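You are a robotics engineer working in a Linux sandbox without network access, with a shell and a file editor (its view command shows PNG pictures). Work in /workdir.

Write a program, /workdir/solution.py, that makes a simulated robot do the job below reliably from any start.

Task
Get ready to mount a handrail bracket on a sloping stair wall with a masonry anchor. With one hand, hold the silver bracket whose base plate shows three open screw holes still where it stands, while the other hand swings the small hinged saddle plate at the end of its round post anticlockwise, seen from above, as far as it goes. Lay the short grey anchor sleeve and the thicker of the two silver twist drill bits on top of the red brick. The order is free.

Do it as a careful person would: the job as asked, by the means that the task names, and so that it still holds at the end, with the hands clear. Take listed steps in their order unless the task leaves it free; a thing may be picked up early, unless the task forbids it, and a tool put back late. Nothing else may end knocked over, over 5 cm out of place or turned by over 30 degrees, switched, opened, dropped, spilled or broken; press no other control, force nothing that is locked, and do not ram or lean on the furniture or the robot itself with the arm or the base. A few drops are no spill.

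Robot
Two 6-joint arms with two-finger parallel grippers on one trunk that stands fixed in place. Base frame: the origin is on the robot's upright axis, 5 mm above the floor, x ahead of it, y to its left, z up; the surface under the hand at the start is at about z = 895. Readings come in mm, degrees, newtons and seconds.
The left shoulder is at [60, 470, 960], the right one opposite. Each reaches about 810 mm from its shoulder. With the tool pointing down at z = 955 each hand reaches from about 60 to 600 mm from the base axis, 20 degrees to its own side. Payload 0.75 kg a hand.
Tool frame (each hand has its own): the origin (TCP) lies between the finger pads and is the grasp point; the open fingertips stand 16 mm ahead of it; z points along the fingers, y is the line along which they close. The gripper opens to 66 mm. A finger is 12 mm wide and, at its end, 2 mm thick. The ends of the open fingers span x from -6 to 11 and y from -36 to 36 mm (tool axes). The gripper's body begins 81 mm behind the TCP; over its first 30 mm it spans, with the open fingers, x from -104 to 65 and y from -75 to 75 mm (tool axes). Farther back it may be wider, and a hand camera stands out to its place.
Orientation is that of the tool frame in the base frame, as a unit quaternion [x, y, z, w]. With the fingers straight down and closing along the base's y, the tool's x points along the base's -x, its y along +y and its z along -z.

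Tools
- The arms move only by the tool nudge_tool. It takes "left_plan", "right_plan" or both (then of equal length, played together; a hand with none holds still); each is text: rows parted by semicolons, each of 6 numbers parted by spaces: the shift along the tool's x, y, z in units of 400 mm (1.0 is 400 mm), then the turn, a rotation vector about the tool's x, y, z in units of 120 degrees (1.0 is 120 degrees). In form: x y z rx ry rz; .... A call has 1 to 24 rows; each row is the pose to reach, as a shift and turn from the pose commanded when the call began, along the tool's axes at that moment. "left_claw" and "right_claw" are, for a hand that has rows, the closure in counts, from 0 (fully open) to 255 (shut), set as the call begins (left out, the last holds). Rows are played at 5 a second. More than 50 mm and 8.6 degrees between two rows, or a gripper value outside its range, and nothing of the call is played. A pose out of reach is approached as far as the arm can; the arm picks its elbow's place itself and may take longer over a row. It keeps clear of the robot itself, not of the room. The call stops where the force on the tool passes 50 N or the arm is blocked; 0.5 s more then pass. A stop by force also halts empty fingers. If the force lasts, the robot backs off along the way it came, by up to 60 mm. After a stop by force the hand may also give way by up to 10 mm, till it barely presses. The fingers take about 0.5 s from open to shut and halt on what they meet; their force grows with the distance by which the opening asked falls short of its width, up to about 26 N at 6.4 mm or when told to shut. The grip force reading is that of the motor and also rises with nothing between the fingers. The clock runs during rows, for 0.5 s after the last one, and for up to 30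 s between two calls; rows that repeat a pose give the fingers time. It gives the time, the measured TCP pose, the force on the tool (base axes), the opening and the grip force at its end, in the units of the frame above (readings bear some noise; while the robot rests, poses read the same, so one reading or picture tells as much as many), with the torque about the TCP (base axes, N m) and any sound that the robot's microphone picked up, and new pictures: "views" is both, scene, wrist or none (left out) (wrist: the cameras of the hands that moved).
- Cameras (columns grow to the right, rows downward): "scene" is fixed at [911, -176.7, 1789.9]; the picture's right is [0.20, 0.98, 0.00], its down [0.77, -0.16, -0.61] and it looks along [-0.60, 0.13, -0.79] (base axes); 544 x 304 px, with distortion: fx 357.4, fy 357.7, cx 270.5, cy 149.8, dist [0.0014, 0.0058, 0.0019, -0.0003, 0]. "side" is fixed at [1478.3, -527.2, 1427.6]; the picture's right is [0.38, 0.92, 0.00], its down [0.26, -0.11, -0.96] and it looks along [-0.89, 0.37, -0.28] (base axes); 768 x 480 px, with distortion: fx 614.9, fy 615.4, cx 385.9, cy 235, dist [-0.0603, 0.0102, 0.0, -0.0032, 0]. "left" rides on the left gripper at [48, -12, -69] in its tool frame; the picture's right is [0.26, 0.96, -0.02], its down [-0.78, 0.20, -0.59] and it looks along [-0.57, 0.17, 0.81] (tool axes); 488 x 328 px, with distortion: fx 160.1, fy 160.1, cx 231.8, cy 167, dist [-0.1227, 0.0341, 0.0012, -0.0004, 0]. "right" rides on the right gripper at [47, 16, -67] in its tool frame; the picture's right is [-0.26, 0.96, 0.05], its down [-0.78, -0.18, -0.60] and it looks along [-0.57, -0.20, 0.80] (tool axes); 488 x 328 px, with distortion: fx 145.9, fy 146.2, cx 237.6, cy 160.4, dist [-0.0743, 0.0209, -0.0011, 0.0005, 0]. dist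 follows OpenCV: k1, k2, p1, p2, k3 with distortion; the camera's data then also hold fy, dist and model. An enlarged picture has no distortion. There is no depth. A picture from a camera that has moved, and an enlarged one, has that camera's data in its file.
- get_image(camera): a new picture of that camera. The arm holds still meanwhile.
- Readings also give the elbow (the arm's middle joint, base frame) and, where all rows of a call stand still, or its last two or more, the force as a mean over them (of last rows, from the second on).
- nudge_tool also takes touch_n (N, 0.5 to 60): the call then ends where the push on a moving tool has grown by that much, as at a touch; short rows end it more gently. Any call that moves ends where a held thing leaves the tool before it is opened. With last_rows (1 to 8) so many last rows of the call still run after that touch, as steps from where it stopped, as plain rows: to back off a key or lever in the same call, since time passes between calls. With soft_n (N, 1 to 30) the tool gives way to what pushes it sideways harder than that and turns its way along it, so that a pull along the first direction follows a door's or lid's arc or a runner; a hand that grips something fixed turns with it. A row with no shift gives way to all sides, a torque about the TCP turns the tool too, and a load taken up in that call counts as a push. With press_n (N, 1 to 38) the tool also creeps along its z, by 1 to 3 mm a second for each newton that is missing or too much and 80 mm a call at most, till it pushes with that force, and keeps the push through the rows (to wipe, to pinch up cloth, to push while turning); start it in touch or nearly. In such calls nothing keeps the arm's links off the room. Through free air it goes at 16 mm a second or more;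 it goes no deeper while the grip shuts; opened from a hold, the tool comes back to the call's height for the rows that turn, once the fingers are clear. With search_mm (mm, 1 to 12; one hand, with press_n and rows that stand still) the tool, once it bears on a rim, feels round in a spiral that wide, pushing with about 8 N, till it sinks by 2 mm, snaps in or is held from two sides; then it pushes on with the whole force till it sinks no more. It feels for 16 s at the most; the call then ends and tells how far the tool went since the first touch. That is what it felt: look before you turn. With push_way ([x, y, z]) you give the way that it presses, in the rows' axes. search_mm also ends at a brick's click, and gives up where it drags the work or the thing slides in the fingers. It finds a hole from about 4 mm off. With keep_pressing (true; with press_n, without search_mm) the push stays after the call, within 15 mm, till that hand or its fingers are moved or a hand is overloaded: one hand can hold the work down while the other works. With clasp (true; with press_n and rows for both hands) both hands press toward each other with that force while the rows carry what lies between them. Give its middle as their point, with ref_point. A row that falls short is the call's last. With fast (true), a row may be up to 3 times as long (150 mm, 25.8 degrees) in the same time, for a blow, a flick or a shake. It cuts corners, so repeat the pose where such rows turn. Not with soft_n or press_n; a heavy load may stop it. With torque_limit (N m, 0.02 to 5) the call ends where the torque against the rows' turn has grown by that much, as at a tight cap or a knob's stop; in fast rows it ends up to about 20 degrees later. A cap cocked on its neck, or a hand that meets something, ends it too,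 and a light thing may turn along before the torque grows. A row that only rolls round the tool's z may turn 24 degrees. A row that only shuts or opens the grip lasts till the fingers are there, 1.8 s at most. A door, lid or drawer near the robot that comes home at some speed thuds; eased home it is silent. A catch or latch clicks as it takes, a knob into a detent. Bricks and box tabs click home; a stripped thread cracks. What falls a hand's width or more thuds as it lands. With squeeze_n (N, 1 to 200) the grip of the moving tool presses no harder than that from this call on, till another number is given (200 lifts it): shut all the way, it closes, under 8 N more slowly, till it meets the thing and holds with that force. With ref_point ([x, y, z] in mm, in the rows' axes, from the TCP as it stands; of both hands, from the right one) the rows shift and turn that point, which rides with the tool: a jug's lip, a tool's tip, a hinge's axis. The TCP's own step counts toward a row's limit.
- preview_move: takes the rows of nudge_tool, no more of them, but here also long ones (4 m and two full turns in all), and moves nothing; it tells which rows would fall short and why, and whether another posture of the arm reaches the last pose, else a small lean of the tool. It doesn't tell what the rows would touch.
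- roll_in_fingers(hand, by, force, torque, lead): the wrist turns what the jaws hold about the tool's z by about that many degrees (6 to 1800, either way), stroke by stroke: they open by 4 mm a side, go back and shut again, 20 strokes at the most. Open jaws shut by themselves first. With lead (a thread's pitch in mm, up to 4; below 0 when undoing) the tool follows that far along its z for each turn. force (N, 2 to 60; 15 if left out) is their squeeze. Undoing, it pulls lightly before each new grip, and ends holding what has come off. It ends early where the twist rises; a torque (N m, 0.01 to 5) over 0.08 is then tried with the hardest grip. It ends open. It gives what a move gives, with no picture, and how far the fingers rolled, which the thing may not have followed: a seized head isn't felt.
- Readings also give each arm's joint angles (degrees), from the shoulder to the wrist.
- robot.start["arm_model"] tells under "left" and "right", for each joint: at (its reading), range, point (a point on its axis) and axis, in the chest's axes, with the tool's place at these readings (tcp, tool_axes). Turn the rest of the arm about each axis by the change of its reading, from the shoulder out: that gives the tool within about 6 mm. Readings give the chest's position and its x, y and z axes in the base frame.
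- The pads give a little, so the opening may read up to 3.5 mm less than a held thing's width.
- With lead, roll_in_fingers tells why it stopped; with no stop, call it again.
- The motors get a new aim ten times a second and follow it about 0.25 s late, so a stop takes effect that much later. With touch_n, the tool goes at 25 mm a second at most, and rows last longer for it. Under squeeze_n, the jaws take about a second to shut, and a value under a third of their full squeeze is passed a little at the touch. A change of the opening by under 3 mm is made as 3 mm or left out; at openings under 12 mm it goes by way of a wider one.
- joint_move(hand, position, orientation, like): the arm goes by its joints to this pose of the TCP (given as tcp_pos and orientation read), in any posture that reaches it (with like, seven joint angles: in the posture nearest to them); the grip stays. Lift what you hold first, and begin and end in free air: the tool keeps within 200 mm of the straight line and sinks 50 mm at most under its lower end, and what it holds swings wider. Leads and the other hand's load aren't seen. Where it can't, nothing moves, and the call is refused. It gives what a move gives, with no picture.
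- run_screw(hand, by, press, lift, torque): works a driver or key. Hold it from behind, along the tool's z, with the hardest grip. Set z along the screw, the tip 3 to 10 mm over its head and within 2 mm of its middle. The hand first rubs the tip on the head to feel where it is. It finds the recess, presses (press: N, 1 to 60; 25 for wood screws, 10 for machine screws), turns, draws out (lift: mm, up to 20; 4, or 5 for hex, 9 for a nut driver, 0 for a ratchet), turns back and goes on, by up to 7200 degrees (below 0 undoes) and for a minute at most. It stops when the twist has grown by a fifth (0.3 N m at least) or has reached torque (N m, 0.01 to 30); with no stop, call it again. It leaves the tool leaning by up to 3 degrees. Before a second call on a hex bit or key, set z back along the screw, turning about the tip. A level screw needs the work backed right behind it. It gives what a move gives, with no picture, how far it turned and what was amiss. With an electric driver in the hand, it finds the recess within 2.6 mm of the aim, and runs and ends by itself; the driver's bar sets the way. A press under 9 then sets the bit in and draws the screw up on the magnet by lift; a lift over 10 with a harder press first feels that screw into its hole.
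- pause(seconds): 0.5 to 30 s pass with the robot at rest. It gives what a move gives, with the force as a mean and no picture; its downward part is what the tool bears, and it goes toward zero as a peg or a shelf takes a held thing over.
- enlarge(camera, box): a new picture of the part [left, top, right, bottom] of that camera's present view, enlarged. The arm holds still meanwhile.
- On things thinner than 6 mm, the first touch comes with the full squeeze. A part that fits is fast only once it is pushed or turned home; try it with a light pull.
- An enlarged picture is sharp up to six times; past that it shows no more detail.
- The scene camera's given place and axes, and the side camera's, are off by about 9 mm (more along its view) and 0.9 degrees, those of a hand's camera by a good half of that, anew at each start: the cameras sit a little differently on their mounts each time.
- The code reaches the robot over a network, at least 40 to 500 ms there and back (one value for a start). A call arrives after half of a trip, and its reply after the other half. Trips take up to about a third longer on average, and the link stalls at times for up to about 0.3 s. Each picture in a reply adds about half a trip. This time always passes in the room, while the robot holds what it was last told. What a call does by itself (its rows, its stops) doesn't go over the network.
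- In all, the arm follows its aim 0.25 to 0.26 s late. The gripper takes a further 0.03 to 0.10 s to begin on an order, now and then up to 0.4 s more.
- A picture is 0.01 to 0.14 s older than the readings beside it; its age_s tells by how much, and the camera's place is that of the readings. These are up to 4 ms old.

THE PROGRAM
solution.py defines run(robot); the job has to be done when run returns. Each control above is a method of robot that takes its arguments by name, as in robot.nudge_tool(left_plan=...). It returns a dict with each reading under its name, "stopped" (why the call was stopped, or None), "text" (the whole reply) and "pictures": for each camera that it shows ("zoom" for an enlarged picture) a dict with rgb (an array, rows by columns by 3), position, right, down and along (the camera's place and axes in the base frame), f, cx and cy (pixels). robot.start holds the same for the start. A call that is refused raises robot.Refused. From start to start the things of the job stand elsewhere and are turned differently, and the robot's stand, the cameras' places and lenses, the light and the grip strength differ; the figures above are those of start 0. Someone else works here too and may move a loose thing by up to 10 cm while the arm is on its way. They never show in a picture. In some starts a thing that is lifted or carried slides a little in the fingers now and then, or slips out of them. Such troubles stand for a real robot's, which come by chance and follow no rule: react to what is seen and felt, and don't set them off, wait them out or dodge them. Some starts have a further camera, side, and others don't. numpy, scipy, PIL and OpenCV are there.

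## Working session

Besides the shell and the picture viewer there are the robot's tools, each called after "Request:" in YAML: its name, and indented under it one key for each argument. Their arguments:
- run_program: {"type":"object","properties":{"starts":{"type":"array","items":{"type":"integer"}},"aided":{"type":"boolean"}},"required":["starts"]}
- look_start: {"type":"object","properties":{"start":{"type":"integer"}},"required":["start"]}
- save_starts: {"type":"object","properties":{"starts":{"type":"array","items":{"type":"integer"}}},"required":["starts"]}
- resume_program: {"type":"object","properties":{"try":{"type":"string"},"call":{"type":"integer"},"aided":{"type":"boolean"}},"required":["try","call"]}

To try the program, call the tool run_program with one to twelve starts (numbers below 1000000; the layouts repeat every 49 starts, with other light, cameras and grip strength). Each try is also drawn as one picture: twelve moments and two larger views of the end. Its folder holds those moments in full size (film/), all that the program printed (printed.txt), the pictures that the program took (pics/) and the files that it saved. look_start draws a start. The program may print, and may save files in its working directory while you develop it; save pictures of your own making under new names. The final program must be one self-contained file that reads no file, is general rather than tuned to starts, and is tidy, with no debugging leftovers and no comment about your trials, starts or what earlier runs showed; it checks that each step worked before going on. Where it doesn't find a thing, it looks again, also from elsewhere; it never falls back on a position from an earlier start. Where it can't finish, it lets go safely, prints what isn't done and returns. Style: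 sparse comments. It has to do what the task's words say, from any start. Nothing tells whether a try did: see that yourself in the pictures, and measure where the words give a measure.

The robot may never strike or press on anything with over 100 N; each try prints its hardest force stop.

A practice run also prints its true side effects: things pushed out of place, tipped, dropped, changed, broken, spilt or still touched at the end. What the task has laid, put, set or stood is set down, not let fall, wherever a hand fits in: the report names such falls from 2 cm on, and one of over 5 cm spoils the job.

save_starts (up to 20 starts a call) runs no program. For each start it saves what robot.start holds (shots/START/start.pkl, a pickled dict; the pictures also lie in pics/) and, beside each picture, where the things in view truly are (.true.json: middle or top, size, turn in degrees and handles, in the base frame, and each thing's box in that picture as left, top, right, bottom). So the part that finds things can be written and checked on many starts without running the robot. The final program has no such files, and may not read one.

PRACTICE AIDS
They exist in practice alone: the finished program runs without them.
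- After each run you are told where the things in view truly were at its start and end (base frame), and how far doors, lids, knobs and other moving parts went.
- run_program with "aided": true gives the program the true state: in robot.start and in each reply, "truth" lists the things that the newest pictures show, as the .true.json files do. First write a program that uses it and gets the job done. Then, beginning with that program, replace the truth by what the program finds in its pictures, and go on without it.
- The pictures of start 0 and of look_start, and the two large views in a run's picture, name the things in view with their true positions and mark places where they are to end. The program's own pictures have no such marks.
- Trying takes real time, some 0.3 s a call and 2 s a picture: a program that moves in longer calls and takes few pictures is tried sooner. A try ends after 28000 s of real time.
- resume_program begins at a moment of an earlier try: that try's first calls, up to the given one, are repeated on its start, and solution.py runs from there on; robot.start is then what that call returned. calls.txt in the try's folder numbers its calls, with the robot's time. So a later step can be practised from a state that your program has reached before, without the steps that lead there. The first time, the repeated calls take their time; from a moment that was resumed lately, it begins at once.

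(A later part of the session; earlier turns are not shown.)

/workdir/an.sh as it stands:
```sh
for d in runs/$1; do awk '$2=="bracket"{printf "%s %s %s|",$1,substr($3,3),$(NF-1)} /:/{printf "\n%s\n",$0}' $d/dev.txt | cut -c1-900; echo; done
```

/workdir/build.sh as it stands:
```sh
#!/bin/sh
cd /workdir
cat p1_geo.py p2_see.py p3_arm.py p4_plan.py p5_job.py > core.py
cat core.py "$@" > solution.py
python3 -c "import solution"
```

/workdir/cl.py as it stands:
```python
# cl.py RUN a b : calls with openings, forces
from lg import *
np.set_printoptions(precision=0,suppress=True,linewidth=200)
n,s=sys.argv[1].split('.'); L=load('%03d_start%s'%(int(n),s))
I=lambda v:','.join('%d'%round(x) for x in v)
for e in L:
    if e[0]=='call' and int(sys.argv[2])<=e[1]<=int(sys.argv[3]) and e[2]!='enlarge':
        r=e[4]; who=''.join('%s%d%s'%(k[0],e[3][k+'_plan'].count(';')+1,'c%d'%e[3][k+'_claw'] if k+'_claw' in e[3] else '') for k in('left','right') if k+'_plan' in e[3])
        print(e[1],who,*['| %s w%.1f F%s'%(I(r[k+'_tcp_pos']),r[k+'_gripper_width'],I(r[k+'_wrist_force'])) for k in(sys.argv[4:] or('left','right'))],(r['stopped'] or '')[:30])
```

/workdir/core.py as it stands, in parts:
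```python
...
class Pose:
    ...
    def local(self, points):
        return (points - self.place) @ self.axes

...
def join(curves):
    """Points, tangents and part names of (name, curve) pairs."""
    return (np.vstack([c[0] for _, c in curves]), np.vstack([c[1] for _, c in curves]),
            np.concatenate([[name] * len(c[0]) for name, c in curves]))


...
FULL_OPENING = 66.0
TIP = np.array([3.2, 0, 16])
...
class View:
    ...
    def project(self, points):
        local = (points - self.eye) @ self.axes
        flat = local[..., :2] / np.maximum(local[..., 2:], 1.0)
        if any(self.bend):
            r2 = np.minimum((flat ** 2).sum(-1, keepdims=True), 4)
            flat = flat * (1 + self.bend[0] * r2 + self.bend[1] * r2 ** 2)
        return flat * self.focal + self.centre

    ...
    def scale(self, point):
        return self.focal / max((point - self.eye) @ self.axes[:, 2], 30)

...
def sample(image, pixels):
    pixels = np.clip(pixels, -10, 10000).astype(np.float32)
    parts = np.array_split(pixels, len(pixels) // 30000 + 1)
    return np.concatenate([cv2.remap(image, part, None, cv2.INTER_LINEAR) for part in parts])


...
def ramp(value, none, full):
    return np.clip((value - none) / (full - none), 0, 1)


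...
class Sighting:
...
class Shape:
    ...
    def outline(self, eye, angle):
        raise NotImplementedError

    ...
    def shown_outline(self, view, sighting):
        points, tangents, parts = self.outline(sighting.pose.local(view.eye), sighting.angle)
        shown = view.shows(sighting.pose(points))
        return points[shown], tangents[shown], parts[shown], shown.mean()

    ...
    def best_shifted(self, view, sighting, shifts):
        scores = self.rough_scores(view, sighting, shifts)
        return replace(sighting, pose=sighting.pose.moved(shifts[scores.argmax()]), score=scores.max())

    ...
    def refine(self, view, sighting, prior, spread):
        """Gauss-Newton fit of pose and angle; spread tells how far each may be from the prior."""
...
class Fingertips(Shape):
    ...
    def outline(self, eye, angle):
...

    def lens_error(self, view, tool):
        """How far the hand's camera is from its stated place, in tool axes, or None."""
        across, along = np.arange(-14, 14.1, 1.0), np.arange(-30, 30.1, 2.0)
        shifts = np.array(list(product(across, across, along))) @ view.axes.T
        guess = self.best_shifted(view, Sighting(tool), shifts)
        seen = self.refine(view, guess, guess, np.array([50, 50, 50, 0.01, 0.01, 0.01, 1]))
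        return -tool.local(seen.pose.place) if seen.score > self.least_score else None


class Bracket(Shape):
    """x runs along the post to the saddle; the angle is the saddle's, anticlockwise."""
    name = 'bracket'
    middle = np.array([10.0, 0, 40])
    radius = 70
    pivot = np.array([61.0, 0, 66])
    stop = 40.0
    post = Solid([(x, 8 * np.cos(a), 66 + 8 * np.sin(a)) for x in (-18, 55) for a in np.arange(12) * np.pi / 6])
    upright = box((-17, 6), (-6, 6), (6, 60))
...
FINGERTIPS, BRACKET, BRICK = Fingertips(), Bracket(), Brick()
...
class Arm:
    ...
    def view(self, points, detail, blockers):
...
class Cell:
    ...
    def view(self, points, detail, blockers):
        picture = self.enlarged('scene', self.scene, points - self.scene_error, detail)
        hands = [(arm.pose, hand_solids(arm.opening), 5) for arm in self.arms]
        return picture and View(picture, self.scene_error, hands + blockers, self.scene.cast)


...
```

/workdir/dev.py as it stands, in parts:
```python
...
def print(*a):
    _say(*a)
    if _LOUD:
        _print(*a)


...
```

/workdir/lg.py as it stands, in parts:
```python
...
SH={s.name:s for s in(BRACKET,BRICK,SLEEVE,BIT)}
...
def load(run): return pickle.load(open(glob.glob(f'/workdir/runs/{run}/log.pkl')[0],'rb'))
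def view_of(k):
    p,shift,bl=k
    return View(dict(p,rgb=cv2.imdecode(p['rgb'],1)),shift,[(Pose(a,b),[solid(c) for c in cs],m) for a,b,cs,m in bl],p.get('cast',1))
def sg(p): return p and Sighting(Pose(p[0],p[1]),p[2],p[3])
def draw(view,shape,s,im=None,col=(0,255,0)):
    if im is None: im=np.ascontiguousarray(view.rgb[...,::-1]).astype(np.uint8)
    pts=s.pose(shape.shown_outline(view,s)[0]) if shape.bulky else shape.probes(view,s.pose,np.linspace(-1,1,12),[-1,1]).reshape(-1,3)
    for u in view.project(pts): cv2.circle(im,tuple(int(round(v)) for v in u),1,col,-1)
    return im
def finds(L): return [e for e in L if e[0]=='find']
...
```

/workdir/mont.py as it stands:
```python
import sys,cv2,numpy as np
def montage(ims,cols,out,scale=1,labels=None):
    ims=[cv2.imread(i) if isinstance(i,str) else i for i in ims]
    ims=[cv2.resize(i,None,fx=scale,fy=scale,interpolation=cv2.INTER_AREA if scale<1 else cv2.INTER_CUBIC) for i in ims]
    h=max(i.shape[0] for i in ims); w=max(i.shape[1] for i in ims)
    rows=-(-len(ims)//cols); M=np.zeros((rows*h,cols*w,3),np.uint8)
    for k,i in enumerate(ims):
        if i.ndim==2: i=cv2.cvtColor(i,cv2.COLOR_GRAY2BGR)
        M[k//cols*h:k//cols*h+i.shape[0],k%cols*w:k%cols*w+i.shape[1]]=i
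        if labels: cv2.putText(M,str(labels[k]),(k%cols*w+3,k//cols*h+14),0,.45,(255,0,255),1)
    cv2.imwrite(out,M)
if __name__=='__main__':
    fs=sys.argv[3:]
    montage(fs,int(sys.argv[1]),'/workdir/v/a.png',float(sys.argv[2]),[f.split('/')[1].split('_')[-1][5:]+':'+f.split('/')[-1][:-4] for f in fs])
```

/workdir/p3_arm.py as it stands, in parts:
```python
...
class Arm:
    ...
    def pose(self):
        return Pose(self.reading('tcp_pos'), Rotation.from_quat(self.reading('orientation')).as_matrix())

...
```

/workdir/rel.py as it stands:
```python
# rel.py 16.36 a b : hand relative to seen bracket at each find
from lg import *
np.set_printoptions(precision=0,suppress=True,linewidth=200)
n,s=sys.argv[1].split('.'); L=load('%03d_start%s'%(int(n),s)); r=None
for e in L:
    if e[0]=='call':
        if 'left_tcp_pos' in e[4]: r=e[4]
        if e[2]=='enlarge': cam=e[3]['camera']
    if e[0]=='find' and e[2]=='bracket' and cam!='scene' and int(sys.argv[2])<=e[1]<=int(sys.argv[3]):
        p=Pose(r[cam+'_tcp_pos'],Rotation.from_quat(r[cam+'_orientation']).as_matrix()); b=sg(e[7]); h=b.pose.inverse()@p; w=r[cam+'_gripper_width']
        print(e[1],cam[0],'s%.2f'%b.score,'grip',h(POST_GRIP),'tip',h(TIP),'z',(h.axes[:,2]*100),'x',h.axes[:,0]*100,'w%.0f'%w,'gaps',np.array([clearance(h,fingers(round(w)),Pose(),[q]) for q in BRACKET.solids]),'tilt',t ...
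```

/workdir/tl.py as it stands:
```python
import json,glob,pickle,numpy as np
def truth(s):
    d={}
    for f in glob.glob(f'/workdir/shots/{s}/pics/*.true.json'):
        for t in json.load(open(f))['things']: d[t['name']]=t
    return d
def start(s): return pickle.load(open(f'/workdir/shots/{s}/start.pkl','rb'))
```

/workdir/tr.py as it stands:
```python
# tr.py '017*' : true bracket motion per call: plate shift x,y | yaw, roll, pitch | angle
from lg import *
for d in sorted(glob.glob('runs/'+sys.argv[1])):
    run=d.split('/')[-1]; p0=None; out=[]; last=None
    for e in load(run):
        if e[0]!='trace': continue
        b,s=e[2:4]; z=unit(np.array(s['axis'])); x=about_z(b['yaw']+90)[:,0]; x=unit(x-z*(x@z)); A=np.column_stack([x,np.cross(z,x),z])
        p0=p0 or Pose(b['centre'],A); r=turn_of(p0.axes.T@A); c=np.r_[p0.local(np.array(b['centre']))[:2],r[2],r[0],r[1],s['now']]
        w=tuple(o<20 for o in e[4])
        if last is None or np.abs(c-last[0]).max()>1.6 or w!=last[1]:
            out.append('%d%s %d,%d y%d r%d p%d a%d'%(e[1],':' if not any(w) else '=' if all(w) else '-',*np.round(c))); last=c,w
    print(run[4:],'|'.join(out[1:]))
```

Request:
run_program:
  starts: [7,16,36]
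  aided: true

```text
start 7: the program ran to its end; ended at 98 s after 80 calls; force stops 0; side effects: none; picture: runs/017_start7/film.png
truly, at the start (base frame, mm): bare handrail bracket middle [368.0, 96.0, 945.0], turned 148.0 degrees; bracket saddle middle [333.0, 40.0, 974.0], turned to -0.0 degrees (shut -40.0, open 40.0); lead anchor middle [517.0, 235.0, 913.0], turned -113.0 degrees; brick middle [669.0, 219.0, 941.0], turned 94.0 degrees; thick masonry bit middle [547.0, 210.0, 912.0], turned -29.0 degrees; drill speed slider middle [536.0, -402.0, 1151.0], slid to 0.0 (shut 0.0, open 12.0); hammer drill middle [543.0, -398.0, 1049.0], turned 121.0 degrees; drill direction switch middle [556.0, -391.0, 1088.0], slid to -0.0 (shut -5.0, open 5.0); pointed pan-head screw middle [509.0, 280.0, 912.0], turned 29.0 degrees; drill trigger middle [572.0, -381.0, 1070.0], slid to -0.0 (shut 0.0, open 8.0); drill mode collar middle [592.0, -369.0, 1118.0], turned to 45.0 degrees (shut 0.0, open 90.0); drill chuck middle [620.0, -352.0, 1118.0], turned to 0.0 degrees (shut 0.0, open 150.0); battery pack middle [562.0, -387.0, 933.0], turned 121.0 degrees; safety goggles middle [524.0, -613.0, 944.0], turned 109.0 degrees; pack release button middle [612.0, -357.0, 928.0], turned to -0.0 degrees (shut 0.0, open 12.0); machine screw middle [603.0, 56.0, 912.0], turned 87.0 degrees
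truly, at the end (base frame, mm): bare handrail bracket middle [369.0, 98.0, 945.0], turned 149.0 degrees; bracket saddle middle [338.0, 41.0, 974.0], turned to 40.0 degrees (shut -40.0, open 40.0); lead anchor middle [517.0, 235.0, 913.0], turned -113.0 degrees; brick middle [669.0, 219.0, 941.0], turned 94.0 degrees; thick masonry bit middle [547.0, 210.0, 912.0], turned -29.0 degrees; drill speed slider middle [536.0, -402.0, 1151.0], slid to 0.0 (shut 0.0, open 12.0); hammer drill middle [543.0, -398.0, 1049.0], turned 121.0 degrees; drill direction switch middle [556.0, -391.0, 1088.0], slid to -0.0 (shut -5.0, open 5.0); drill trigger middle [572.0, -381.0, 1070.0], slid to -0.0 (shut 0.0, open 8.0); drill mode collar middle [592.0, -369.0, 1118.0], turned to 45.0 degrees (shut 0.0, open 90.0); drill chuck middle [620.0, -352.0, 1118.0], turned to 0.0 degrees (shut 0.0, open 150.0); pointed pan-head screw middle [509.0, 280.0, 912.0], turned 29.0 degrees; battery pack middle [562.0, -387.0, 933.0], turned 121.0 degrees
truly, parts that move: bracket saddle turns from -40 (shut) to 40 (open) degrees: -0 at the start, -0 to 40 on the way, 40 at the end; drill speed slider slides from 0 (shut) to 12 (open) mm: 0 at the start, 0 to 0 on the way, 0 at the end; drill direction switch slides from -5 (shut) to 5 (open) mm: -0 at the start, -0 to -0 on the way, -0 at the end; drill trigger slides from 0 (shut) to 8 (open) mm: -0 at the start, -0 to -0 on the way, -0 at the end; drill mode collar turns from 0 (shut) to 90 (open) degrees: 45 at the start, 45 to 45 on the way, 45 at the end; drill chuck turns from 0 (shut) to 150 (open) degrees: 0 at the start, 0 to 0 on the way, 0 at the end; pack release button turns from 0 (shut) to 12 (open) degrees: -0 at the start, -0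 to -0 on the way, -0 at the end
bracket: the right hand does not see the bracket where it was

start 16: the program ran to its end; ended at 78 s after 53 calls; force stops 0; side effects: none; picture: runs/017_start16/film.png
truly, at the start (base frame, mm): bare handrail bracket middle [402.0, -89.0, 933.0], turned 116.0 degrees; bracket saddle middle [342.0, -118.0, 962.0], turned to -0.0 degrees (shut -40.0, open 40.0); lead anchor middle [485.0, 55.0, 901.0], turned -113.0 degrees; brick middle [630.0, 114.0, 929.0], turned 112.0 degrees; thick masonry bit middle [515.0, 30.0, 900.0], turned -29.0 degrees; pointed pan-head screw middle [478.0, 100.0, 901.0], turned 28.0 degrees; machine screw middle [563.0, -149.0, 900.0], turned 67.0 degrees; machine screw middle [569.0, -125.0, 900.0], turned 86.0 degrees; concrete screw middle [567.0, -252.0, 901.0], turned -68.0 degrees; concrete screw middle [569.0, -261.0, 901.0], turned -64.0 degrees; concrete screw middle [568.0, -270.0, 901.0], turned -60.0 degrees
truly, at the end (base frame, mm): bare handrail bracket middle [402.0, -89.0, 933.0], turned 116.0 degrees; bracket saddle middle [342.0, -118.0, 962.0], turned to -0.0 degrees (shut -40.0, open 40.0); lead anchor middle [485.0, 55.0, 901.0], turned -113.0 degrees; brick middle [630.0, 114.0, 929.0], turned 112.0 degrees; thick masonry bit middle [515.0, 30.0, 900.0], turned -29.0 degrees; drill speed slider middle [514.0, -584.0, 1139.0], slid to 0.0 (shut 0.0, open 12.0); blow-out pump middle [365.0, 500.0, 917.0], turned -175.0 degrees; hammer drill middle [519.0, -589.0, 1037.0], turned 43.0 degrees; drill direction switch middle [530.0, -600.0, 1077.0], slid to -0.0 (shut -5.0, open 5.0); drill trigger middle [542.0, -614.0, 1059.0], slid to -0.0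 (shut 0.0, open 8.0); drill mode collar middle [558.0, -631.0, 1106.0], turned to 45.0 degrees (shut 0.0, open 90.0); concrete screw middle [568.0, -270.0, 901.0], turned -60.0 degrees; concrete screw middle [569.0, -261.0, 901.0], turned -64.0 degrees; concrete screw middle [567.0, -252.0, 901.0], turned -68.0 degrees
truly, parts that move: bracket saddle turns from -40 (shut) to 40 (open) degrees: -0 at the start, -0 to -0 on the way, -0 at the end; drill speed slider slides from 0 (shut) to 12 (open) mm: 0 at the start, 0 to 0 on the way, 0 at the end; drill direction switch slides from -5 (shut) to 5 (open) mm: -0 at the start, -0 to -0 on the way, -0 at the end; drill trigger slides from 0 (shut) to 8 (open) mm: -0 at the start, -0 to -0 on the way, -0 at the end; drill mode collar turns from 0 (shut) to 90 (open) degrees: 45 at the start, 45 to 45 on the way, 45 at the end
bracket: the right hand does not see the bracket where it was

start 36: the program ran to its end; ended at 82 s after 59 calls; force stops 0; side effects: none; picture: runs/017_start36/film.png
truly, at the start (base frame, mm): bare handrail bracket middle [382.0, 203.0, 932.0], turned -139.0 degrees; bracket saddle middle [425.0, 153.0, 961.0], turned to -0.0 degrees (shut -40.0, open 40.0); lead anchor middle [497.0, 291.0, 899.0], turned -118.0 degrees; brick middle [657.0, 283.0, 927.0], turned 92.0 degrees; thick masonry bit middle [525.0, 264.0, 899.0], turned -34.0 degrees; drill speed slider middle [472.0, -352.0, 1138.0], slid to 0.0 (shut 0.0, open 12.0); hammer drill middle [479.0, -350.0, 1035.0], turned 108.0 degrees; drill direction switch middle [494.0, -345.0, 1075.0], slid to -0.0 (shut -5.0, open 5.0); drill trigger middle [511.0, -340.0, 1057.0], slid to -0.0 (shut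 0.0, open 8.0); drill mode collar middle [534.0, -332.0, 1105.0], turned to 45.0 degrees (shut 0.0, open 90.0); safety goggles middle [422.0, -553.0, 929.0], turned 103.0 degrees; drill chuck middle [565.0, -321.0, 1105.0], turned to 0.0 degrees (shut 0.0, open 150.0); pointed pan-head screw middle [494.0, 337.0, 899.0], turned 23.0 degrees; battery pack middle [501.0, -343.0, 920.0], turned 108.0 degrees; pack release button middle [556.0, -324.0, 914.0], turned to -0.0 degrees (shut 0.0, open 12.0); machine screw middle [566.0, 105.0, 899.0], turned 81.0 degrees
truly, at the end (base frame, mm): bare handrail bracket middle [381.0, 209.0, 932.0], turned -140.0 degrees; bracket saddle middle [424.0, 158.0, 961.0], turned to -0.0 degrees (shut -40.0, open 40.0); lead anchor middle [497.0, 291.0, 899.0], turned -118.0 degrees; brick middle [657.0, 283.0, 927.0], turned 92.0 degrees; thick masonry bit middle [525.0, 264.0, 899.0], turned -34.0 degrees; drill speed slider middle [472.0, -352.0, 1138.0], slid to 0.0 (shut 0.0, open 12.0); hammer drill middle [479.0, -350.0, 1035.0], turned 108.0 degrees; drill direction switch middle [494.0, -345.0, 1075.0], slid to -0.0 (shut -5.0, open 5.0); drill mode collar middle [534.0, -332.0, 1105.0], turned to 45.0 degrees (shut 0.0, open 90.0); drill trigger middle [511.0, -340.0, 1057.0], slid to -0.0 (shut 0.0, open 8.0); drill chuck middle [565.0, -321.0, 1105.0], turned to 0.0 degrees (shut 0.0, open 150.0); battery pack middle [501.0, -343.0, 920.0], turned 108.0 degrees; pointed pan-head screw middle [494.0, 337.0, 899.0], turned 23.0 degrees; safety goggles middle [422.0, -553.0, 929.0], turned 103.0 degrees; pack release button middle [556.0, -324.0, 914.0], turned to -0.0 degrees (shut 0.0, open 12.0)
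truly, parts that move: bracket saddle turns from -40 (shut) to 40 (open) degrees: -0 at the start, -0 to -0 on the way, -0 at the end; drill speed slider slides from 0 (shut) to 12 (open) mm: 0 at the start, 0 to 0 on the way, 0 at the end; drill direction switch slides from -5 (shut) to 5 (open) mm: -0 at the start, -0 to -0 on the way, -0 at the end; drill trigger slides from 0 (shut) to 8 (open) mm: -0 at the start, -0 to -0 on the way, -0 at the end; drill mode collar turns from 0 (shut) to 90 (open) degrees: 45 at the start, 45 to 45 on the way, 45 at the end; drill chuck turns from 0 (shut) to 150 (open) degrees: 0 at the start, 0 to 0 on the way, 0 at the end; pack release button turns from 0 (shut) to 12 (open) degrees: -0 at the start, -0 to -0 on the way, -0 at the end
bracket: the left hand does not see the bracket where it was
```

```bash
cd /workdir && python3 tr.py '017*'
```

```text
start16 23- 0,0 y0 r0 p0 a0|42: 0,0 y0 r0 p0 a0
start36 26- -5,3 y-1 r0 p0 a0|46: -5,3 y-1 r0 p0 a0
start7 24- 0,0 y0 r0 p0 a0|46= -2,1 y-1 r0 p2 a0|47= -4,0 y2 r0 p3 a5|48= -5,-1 y3 r0 p3 a14|49= -5,-1 y3 r0 p3 a24|50= -5,-1 y3 r1 p2 a34|51= -6,-1 y4 r2 p2 a40|52- -3,-2 y2 r0 p0 a40|60: -2,0 y1 r0 p0 a40
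```

```bash
cd /workdir && sh an.sh '017*'; for s in 7 16 36; do python3 rel.py 17.$s 24 70 | cut -c1-130; done
```

```text
9 .71 a0/-0|12 .72 a-1/-0|15 .75 a-2/-0|17 .79 a-1/-0|21 .79 a-1/-0|26 .71 a-1/0|29 .67 a-0/0|33 .57 a-6/-0|37 .49 a1/-0|
bracket: the right hand does not see the bracket where it was

9 .71 a4/-0|12 .69 a-4/-0|14 .70 a2/-0|16 .67 a-2/-0|22 .72 a-5/0|30 .55 a0/-0|34 .57 a9/-0|37 .53 a-3/-0|40 .50 a1/-0|
bracket: the left hand does not see the bracket where it was

9 .59 a-0/-0|12 .72 a-1/-0|14 .75 a-1/-0|18 .73 a-0/-0|22 .81 a1/-0|27 .57 a6/0|31 .67 a2/0|35 .59 a-1/0|41 .69 a-1/0|55 .39 a47/40|
bracket: the right hand does not see the bracket where it was

27 r s0.57 grip [103. -10. 155.] tip [ 98.  -5. 144.] z [-38.  42. -82.] x [13. 91. 40.] w66 gaps [ 73.  95. 122.  50.] tilt [-1. 
31 r s0.67 grip [ 72.  -5. 104.] tip [66. -0. 94.] z [-46.  36. -81.] x [17. 93. 32.] w44 gaps [22. 43. 74.  5.] tilt [ 2.  7. -0.
35 r s0.59 grip [ 75. -10.  94.] tip [69. -3. 84.] z [-46.  47. -76.] x [25. 88. 39.] w28 gaps [14. 46. 68.  2.] tilt [ 1.  5. -0.
41 r s0.69 grip [71. -4. 89.] tip [65.  0. 78.] z [-46.  32. -83.] x [12. 95. 29.] w28 gaps [ 8. 42. 63. -1.] tilt [ 5.  7. -0.]
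55 r s0.39 grip [ 81. -11. 110.] tip [ 73. -12. 100.] z [-65. -14. -75.] x [-66.  59.  46.] w44 gaps [23. 55. 81.  6.] tilt [-1.  
26 r s0.71 grip [ 85.  38. 155.] tip [ 78.  30. 147.] z [-50. -60. -63.] x [ 36. -80.  47.] w66 gaps [ 56.  96. 117.  42.] tilt [ 
29 r s0.67 grip [84. 21. 99.] tip [77. 14. 91.] z [-54. -57. -61.] x [ 37. -82.  44.] w44 gaps [29. 52. 72. 11.] tilt [ 1.  0. -0.
33 r s0.57 grip [76. 12. 94.] tip [69.  4. 86.] z [-51. -56. -65.] x [ 35. -83.  44.] w28 gaps [16. 48. 68.  1.] tilt [ 1.  2. -0.
37 r s0.49 grip [74.  8. 82.] tip [67.  1. 74.] z [-54. -57. -62.] x [ 38. -82.  43.] w28 gaps [ 6. 39. 56. -2.] tilt [ 1. -0.  0.
30 l s0.55 grip [ 47.  63. 137.] tip [ 48.  53. 129.] z [  6. -77. -63.] x [ 70. -42.  58.] w66 gaps [ 70.  64. 101.  49.] tilt [-
34 l s0.57 grip [ 67.  23. 113.] tip [ 68.  13. 104.] z [  7. -73. -69.] x [ 64. -50.  59.] w44 gaps [27. 51. 85. 10.] tilt [-7. -
37 l s0.53 grip [66. 26. 88.] tip [65. 15. 82.] z [ -5. -87. -49.] x [ 64. -41.  66.] w28 gaps [13. 38. 63.  1.] tilt [ 2. -1.  0.
40 l s0.50 grip [66. 13. 84.] tip [67.  3. 76.] z [  6. -76. -65.] x [ 67. -46.  59.] w28 gaps [ 5. 35. 60. -4.] tilt [-1. -2. -0.
```

```bash
cd /workdir && cat > fv.py <<'E'
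# fv.py cols scale run:call,... : fits drawn on crops
from lg import *
ims=[];lab=[]
for a in sys.argv[3:]:
    r,cs=a.split(':'); n,s=r.split('.'); L=load('%03d_start%s'%(int(n),s)); want=[int(c) for c in cs.split(',')]
    for e in finds(L):
        if e[1] in want:
            v=view_of(e[3]); sh=SH[e[2]]; g=sg(e[7]); u=v.project(g.pose(sh.outline(g.pose.local(v.eye),g.angle)[0])); c=(u.min(0)+u.max(0))/2; h=np.ptp(u,axis=0).max()*0.7; k=170/h
            im=cv2.warpAffine(np.clip(v.rgb[...,::-1],0,255).astype(np.uint8),np.array([[k,0,170-k*c[0]],[0,k,170-k*c[1]]]),(340,340),flags=cv2.INTER_CUBIC)
            for p in v.project(g.pose(sh.shown_outline(v,g)[0])): cv2.circle(im,tuple(int(round(x)) for x in (p-c)*k+170),1,(0,255,0),-1)
            ims.append(im); lab.append('%s:%d %.2f'%(r,e[1],g.score))
montage(ims,int(sys.argv[1]),'v/a.png',float(sys.argv[2]),lab)
E
python3 fv.py 3 1 17.7:55 17.16:33,37 17.36:30,37,40
```

```text
(no output)
```

View /workdir/v/a.png

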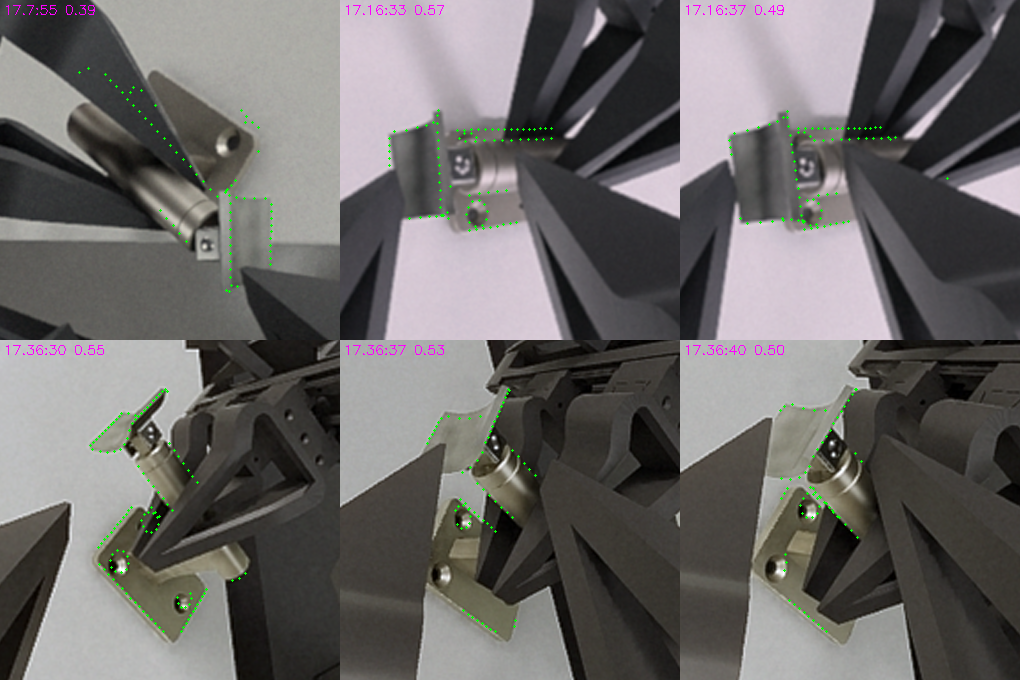

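```bash
cd /workdir && cat > t14.py <<'E'
# lens errors per run
from lg import *
np.set_printoptions(precision=0,suppress=True)
done=set()
for d in sorted(glob.glob('runs/01*'))[::-1]:
    run=d.split('/')[-1]; s=run.split('start')[1]
    if s in done: continue
    done.add(s); out={}
    for e in load(run):
        if e[0]=='call' and e[2]=='enlarge': cam=e[3]['camera']
        if e[0]=='find' and cam!='scene' and e[2]=='bracket' and e[7][3]>0.55:
            p,sh,_=e[3]; A=np.array([p['right'],p['down'],p['along']]); out[cam]='%s %s off %s'%(cam[0],A@(sh*np.ones(3)),A@(sg(e[7]).pose(BRACKET.pivot)-sg(e[8]).pose(BRACKET.pivot)))
    print(run,*out.values())
E
python3 t14.py; ls runs/017_start36/pics | head -8
```

```text
017_start7 l [1. 3. 1.] off [ 0.  2. -5.] r [1. 1. 5.] off [-5. 21. 11.]
017_start36 r [ 1. -3. 11.] off [-1. -3. 26.] l [-7. -8. -1.] off [-5.  4.  3.]
017_start16 l [-1.  3. -2.] off [-14.  15.  -8.] r [-0.  2. -1.] off [-6. -3.  2.]
016_start29 l [-2.  0.  4.] off [-2.  2. -4.] r [-1.  1. -7.] off [-3.  0.  2.]
015_start34 r [ 2. -2. -5.] off [-9. 26.  8.] l [-1. -4. -6.] off [-1. -3. 12.]
015_start13 l [-0.  1.  3.] off [-0.  0. -4.] r [-1.  5. -8.] off [-0.  2. -3.]
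014_start3 l [ 4.  5. 11.] off [-0. -1. -5.] r [-3. -1.  5.] off [2. 3. 5.]
014_start11 r [ 8. -0.  5.] off [-3. 19.  9.] l [2. 0. 1.] off [-1.  2.  4.]
013_start6 l [ -2.   4. -10.] off [-4. -0. -2.] r [ 1. -0.  6.] off [-2. -7.  3.]
013_start18 l [-5. -2.  2.] off [ 0. -1.  1.] r [3. 7. 3.] off [ 5. -3.  5.]
011_start2 l [ 3. -5. 14.] off [ 3. 10.  0.] r [ 0.  6. -3.] off [-1.  3.  2.]
010_start32 l [ 2.  1. -3.] off [ 6. -9.  4.] r [1. 0. 2.] off [ 0.  2. -1.]
000_left.json
000_left.png
000_right.json
000_right.png
000_scene.json
000_scene.png
000_side.json
000_side.png
```

```bash
cd /workdir && ls runs/017_start36/pics | sed -n 9,16p; cat > t15.py <<'E'
from lg import *
L=load('017_start36'); ims=[]
for e in L:
    if e[0]=='call':
        if 'left_tcp_pos' in e[4]: r=e[4]
        if e[2]=='enlarge': cam=e[3]['camera']
    if e[0]=='find' and e[1] in (16,22,30):
        v=view_of(e[3]); p=Pose(r[cam+'_tcp_pos'],Rotation.from_quat(r[cam+'_orientation']).as_matrix())
        im=draw(v,BRACKET,sg(e[7]))
        for u in v.project(p(FINGERTIPS.outline(None,0)[0])): cv2.circle(im,tuple(int(round(x)) for x in u),1,(0,0,255),-1)
        ims.append(im)
montage(ims,2,'v/a.png',1.25,['','',''])
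E
python3 t15.py; python3 cl.py 17.36 13 28 right; python3 rel.py 17.36 10 24 | cut -c1-130
```

```text
001_zoom.json
001_zoom.png
002_zoom.json
002_zoom.png
006_zoom.json
006_zoom.png
007_zoom.json
007_zoom.png
13 r7 | 379,184,991 w65.9 F-8,-23,1 
15 r4 | 389,198,968 w65.9 F-8,-26,2 
17 r3 | 399,207,962 w65.9 F-8,-26,3 
18 r1 | 399,207,962 w65.9 F1,2,3 
19 r1 | 398,206,957 w65.9 F2,7,4 
20 r1 | 398,206,962 w65.9 F-3,-10,3 
21 r1 | 398,207,963 w65.9 F2,1,6 
23 r1 | 396,209,961 w65.9 F0,4,4 
24 r1 | 398,209,959 w65.9 F-5,-12,3 
25 r1 | 398,208,959 w65.9 F-9,-28,1 
26 r2c255 | 398,209,960 w9.3 F1,5,4 
27 l24 | 398,209,960 w9.3 F1,5,2 
28 l2 | 398,209,960 w9.3 F0,5,2 
12 r s0.69 grip [ 23. -82. 134.] tip [ 24. -70. 128.] z [  8.  90. -42.] x [100.  -7.   5.] w66 gaps [78. 78. 90. 67.] tilt [ 1.  
14 r s0.70 grip [ 27. -28.  95.] tip [ 27. -16.  89.] z [ -1.  91. -41.] x [100.   1.  -0.] w66 gaps [17. 22. 52. 23.] tilt [ 1.  
16 r s0.67 grip [ 24. -12.  73.] tip [24. -0. 68.] z [  3.  92. -40.] x [100.  -3.  -0.] w66 gaps [23. 13. 30. 22.] tilt [ 0.  2. 
22 r s0.72 grip [26. -1. 69.] tip [27. 11. 65.] z [  4.  94. -34.] x [100.  -4.   2.] w66 gaps [23. 11. 23. 19.] tilt [-3.  4.  0.
```

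View /workdir/v/a.png

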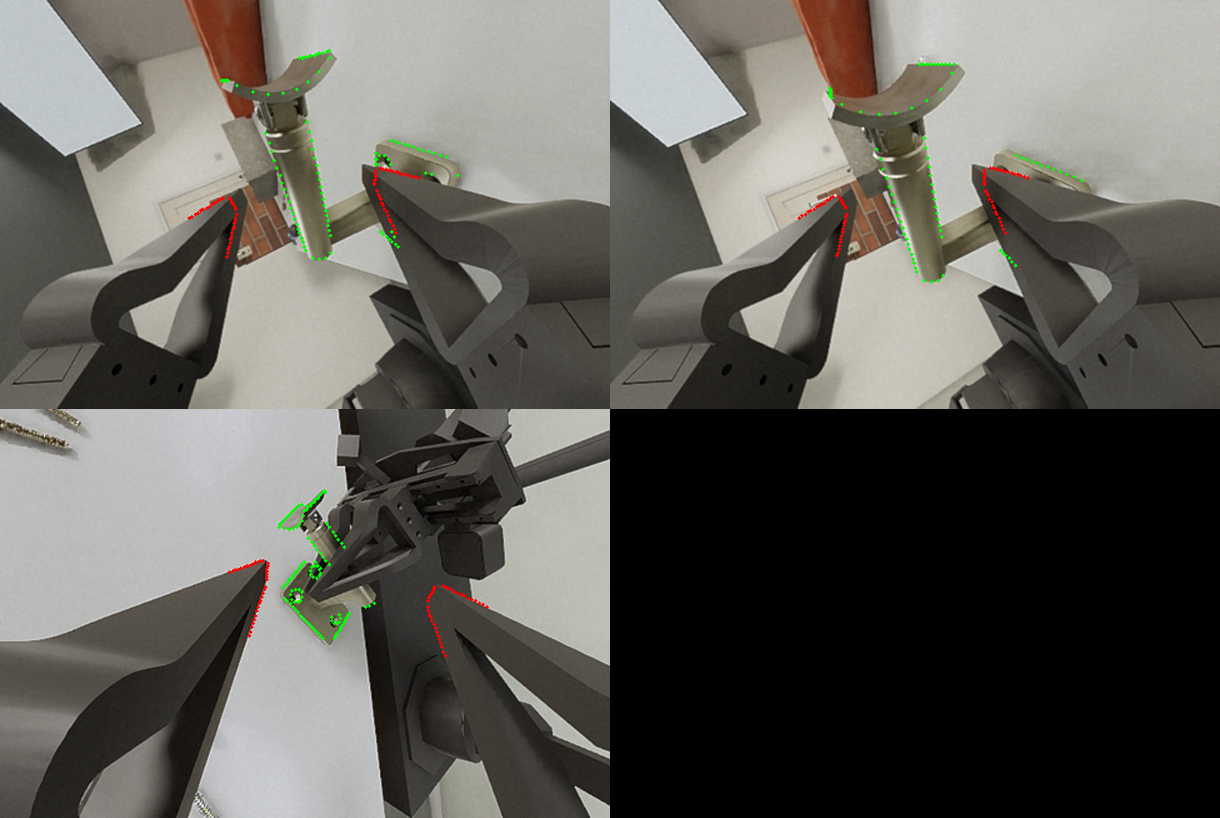

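```bash
cd /workdir && python3 - <<'E'
p=open('p2_see.py').read()
old=p[p.index("    def lens_error(self, view, tool):"):p.index("class Bracket(Shape):")]
new='''    def contrasts(self, view, tool, shifts):
        """How much lighter it is just outside the outline than just inside, for each shift: 0 to 1."""
        points, tangents, _ = self.outline(None, 0)
        pixels, normals = view.project(tool(points) + shifts[:, None]), view.normals(tool(points), tangents @ tool.axes.T)
        cores = tool(np.sign(points) * [0, FULL_OPENING / 2 + 4, 0])
        outward = np.sign(((view.project(tool(points)) - view.project(cores)) * normals).sum(1, keepdims=True))
        step = 1.2 * view.scale(tool(TIP)) * outward * normals
        return ramp(sample(view.grey, pixels + step) / (sample(view.grey, pixels - step) + 5), 1, 1.5).mean(1)

    def rough_scores(self, view, sighting, shifts):
        return super().rough_scores(view, sighting, shifts) + self.contrasts(view, sighting.pose, shifts)

    def likeness(self, view, sighting):
        return self.contrasts(view, sighting.pose, np.zeros((1, 3)))[0]

    def locate(self, view, tool):
        """The hand's pose as its own camera sees it."""
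        across, along = np.arange(-14, 14.1, 1.0), np.arange(-30, 30.1, 2.0)
        shifts = np.array(list(product(across, across, along))) @ view.axes.T
        guess = self.best_shifted(view, Sighting(tool), shifts)
        return self.refine(view, guess, guess, np.array([50, 50, 50, 0.01, 0.01, 0.01, 1]))


'''
open('p2_see.py','w').write(p.replace(old,new))
E
./build.sh; cat > t16.py <<'E'
# calibration on start pictures
from core import *
from tl import *
from mont import montage
import json
np.set_printoptions(precision=0,suppress=True)
R=[]
for s in range(39):
    st=start(s)
    for side in('left','right'):
        tool=Pose(st[side+'_tcp_pos'],Rotation.from_quat(st[side+'_orientation']).as_matrix()); v=View(st['pictures'][side]); g=FINGERTIPS.locate(v,tool)
        u=v.project(g.pose(FINGERTIPS.outline(None,0)[0])); c=(u.min(0)+u.max(0))/2; k=2.2
        im=cv2.warpAffine(v.rgb[...,::-1].astype(np.uint8),np.array([[k,0,160-k*c[0]],[0,k,80-k*c[1]]]),(320,160),flags=cv2.INTER_CUBIC)
        for p in u[::2]: cv2.circle(im,tuple(int(round(x)) for x in (p-c)*k+[160,80]),1,(0,0,255),-1)
        R.append((g.score,'%d%s %.2f'%(s,side[0],g.score),im,(tool.place-g.pose.place)@v.axes))
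R.sort(key=lambda r:r[0]); print(' '.join(r[1] for r in R)); print(np.std([r[3] for r in R],0),np.mean([r[3] for r in R],0),[r[3] for r in R if r[1].startswith('36')])
montage([r[2] for r in R[:12]],4,'v/a.png',1,[r[1] for r in R[:12]])
E
python3 t16.py
```

```text
2r 0.30 35r 0.43 38l 0.46 20r 0.46 36r 0.48 0r 0.48 33r 0.48 14r 0.49 37r 0.58 31r 0.58 15r 0.64 23r 0.72 1r 0.73 22r 0.79 32l 0.81 4r 0.84 24r 0.86 10r 0.86 25r 0.87 2l 0.87 3r 0.89 12l 0.90 11r 0.90 30r 0.91 9l 0.91 18r 0.91 32r 0.93 30l 0.94 9r 0.94 6l 0.94 17r 0.94 10l 0.94 7r 0.94 28r 0.94 22l 0.95 6r 0.95 35l 0.95 26l 0.96 29r 0.96 26r 0.96 8l 0.96 19l 0.97 21r 0.97 34l 0.97 12r 0.97 27l 0.97 37l 0.97 19r 0.97 5r 0.97 8r 0.97 20l 0.97 31l 0.98 0l 0.98 13l 0.98 1l 0.98 18l 0.98 3l 0.98 29l 0.98 21l 0.98 25l 0.98 33l 0.98 27r 0.98 5l 0.98 24l 0.98 16l 0.98 15l 0.98 38r 0.98 13r 0.98 16r 0.98 23l 0.98 7l 0.98 34r 0.98 36l 0.98 4l 0.98 14l 0.99 11l 0.99 17l 0.99 28l 0.99
[3. 3. 7.] [0. 0. 0.] [array([ 1., -3., 12.]), array([-7., -8., -1.])]
```

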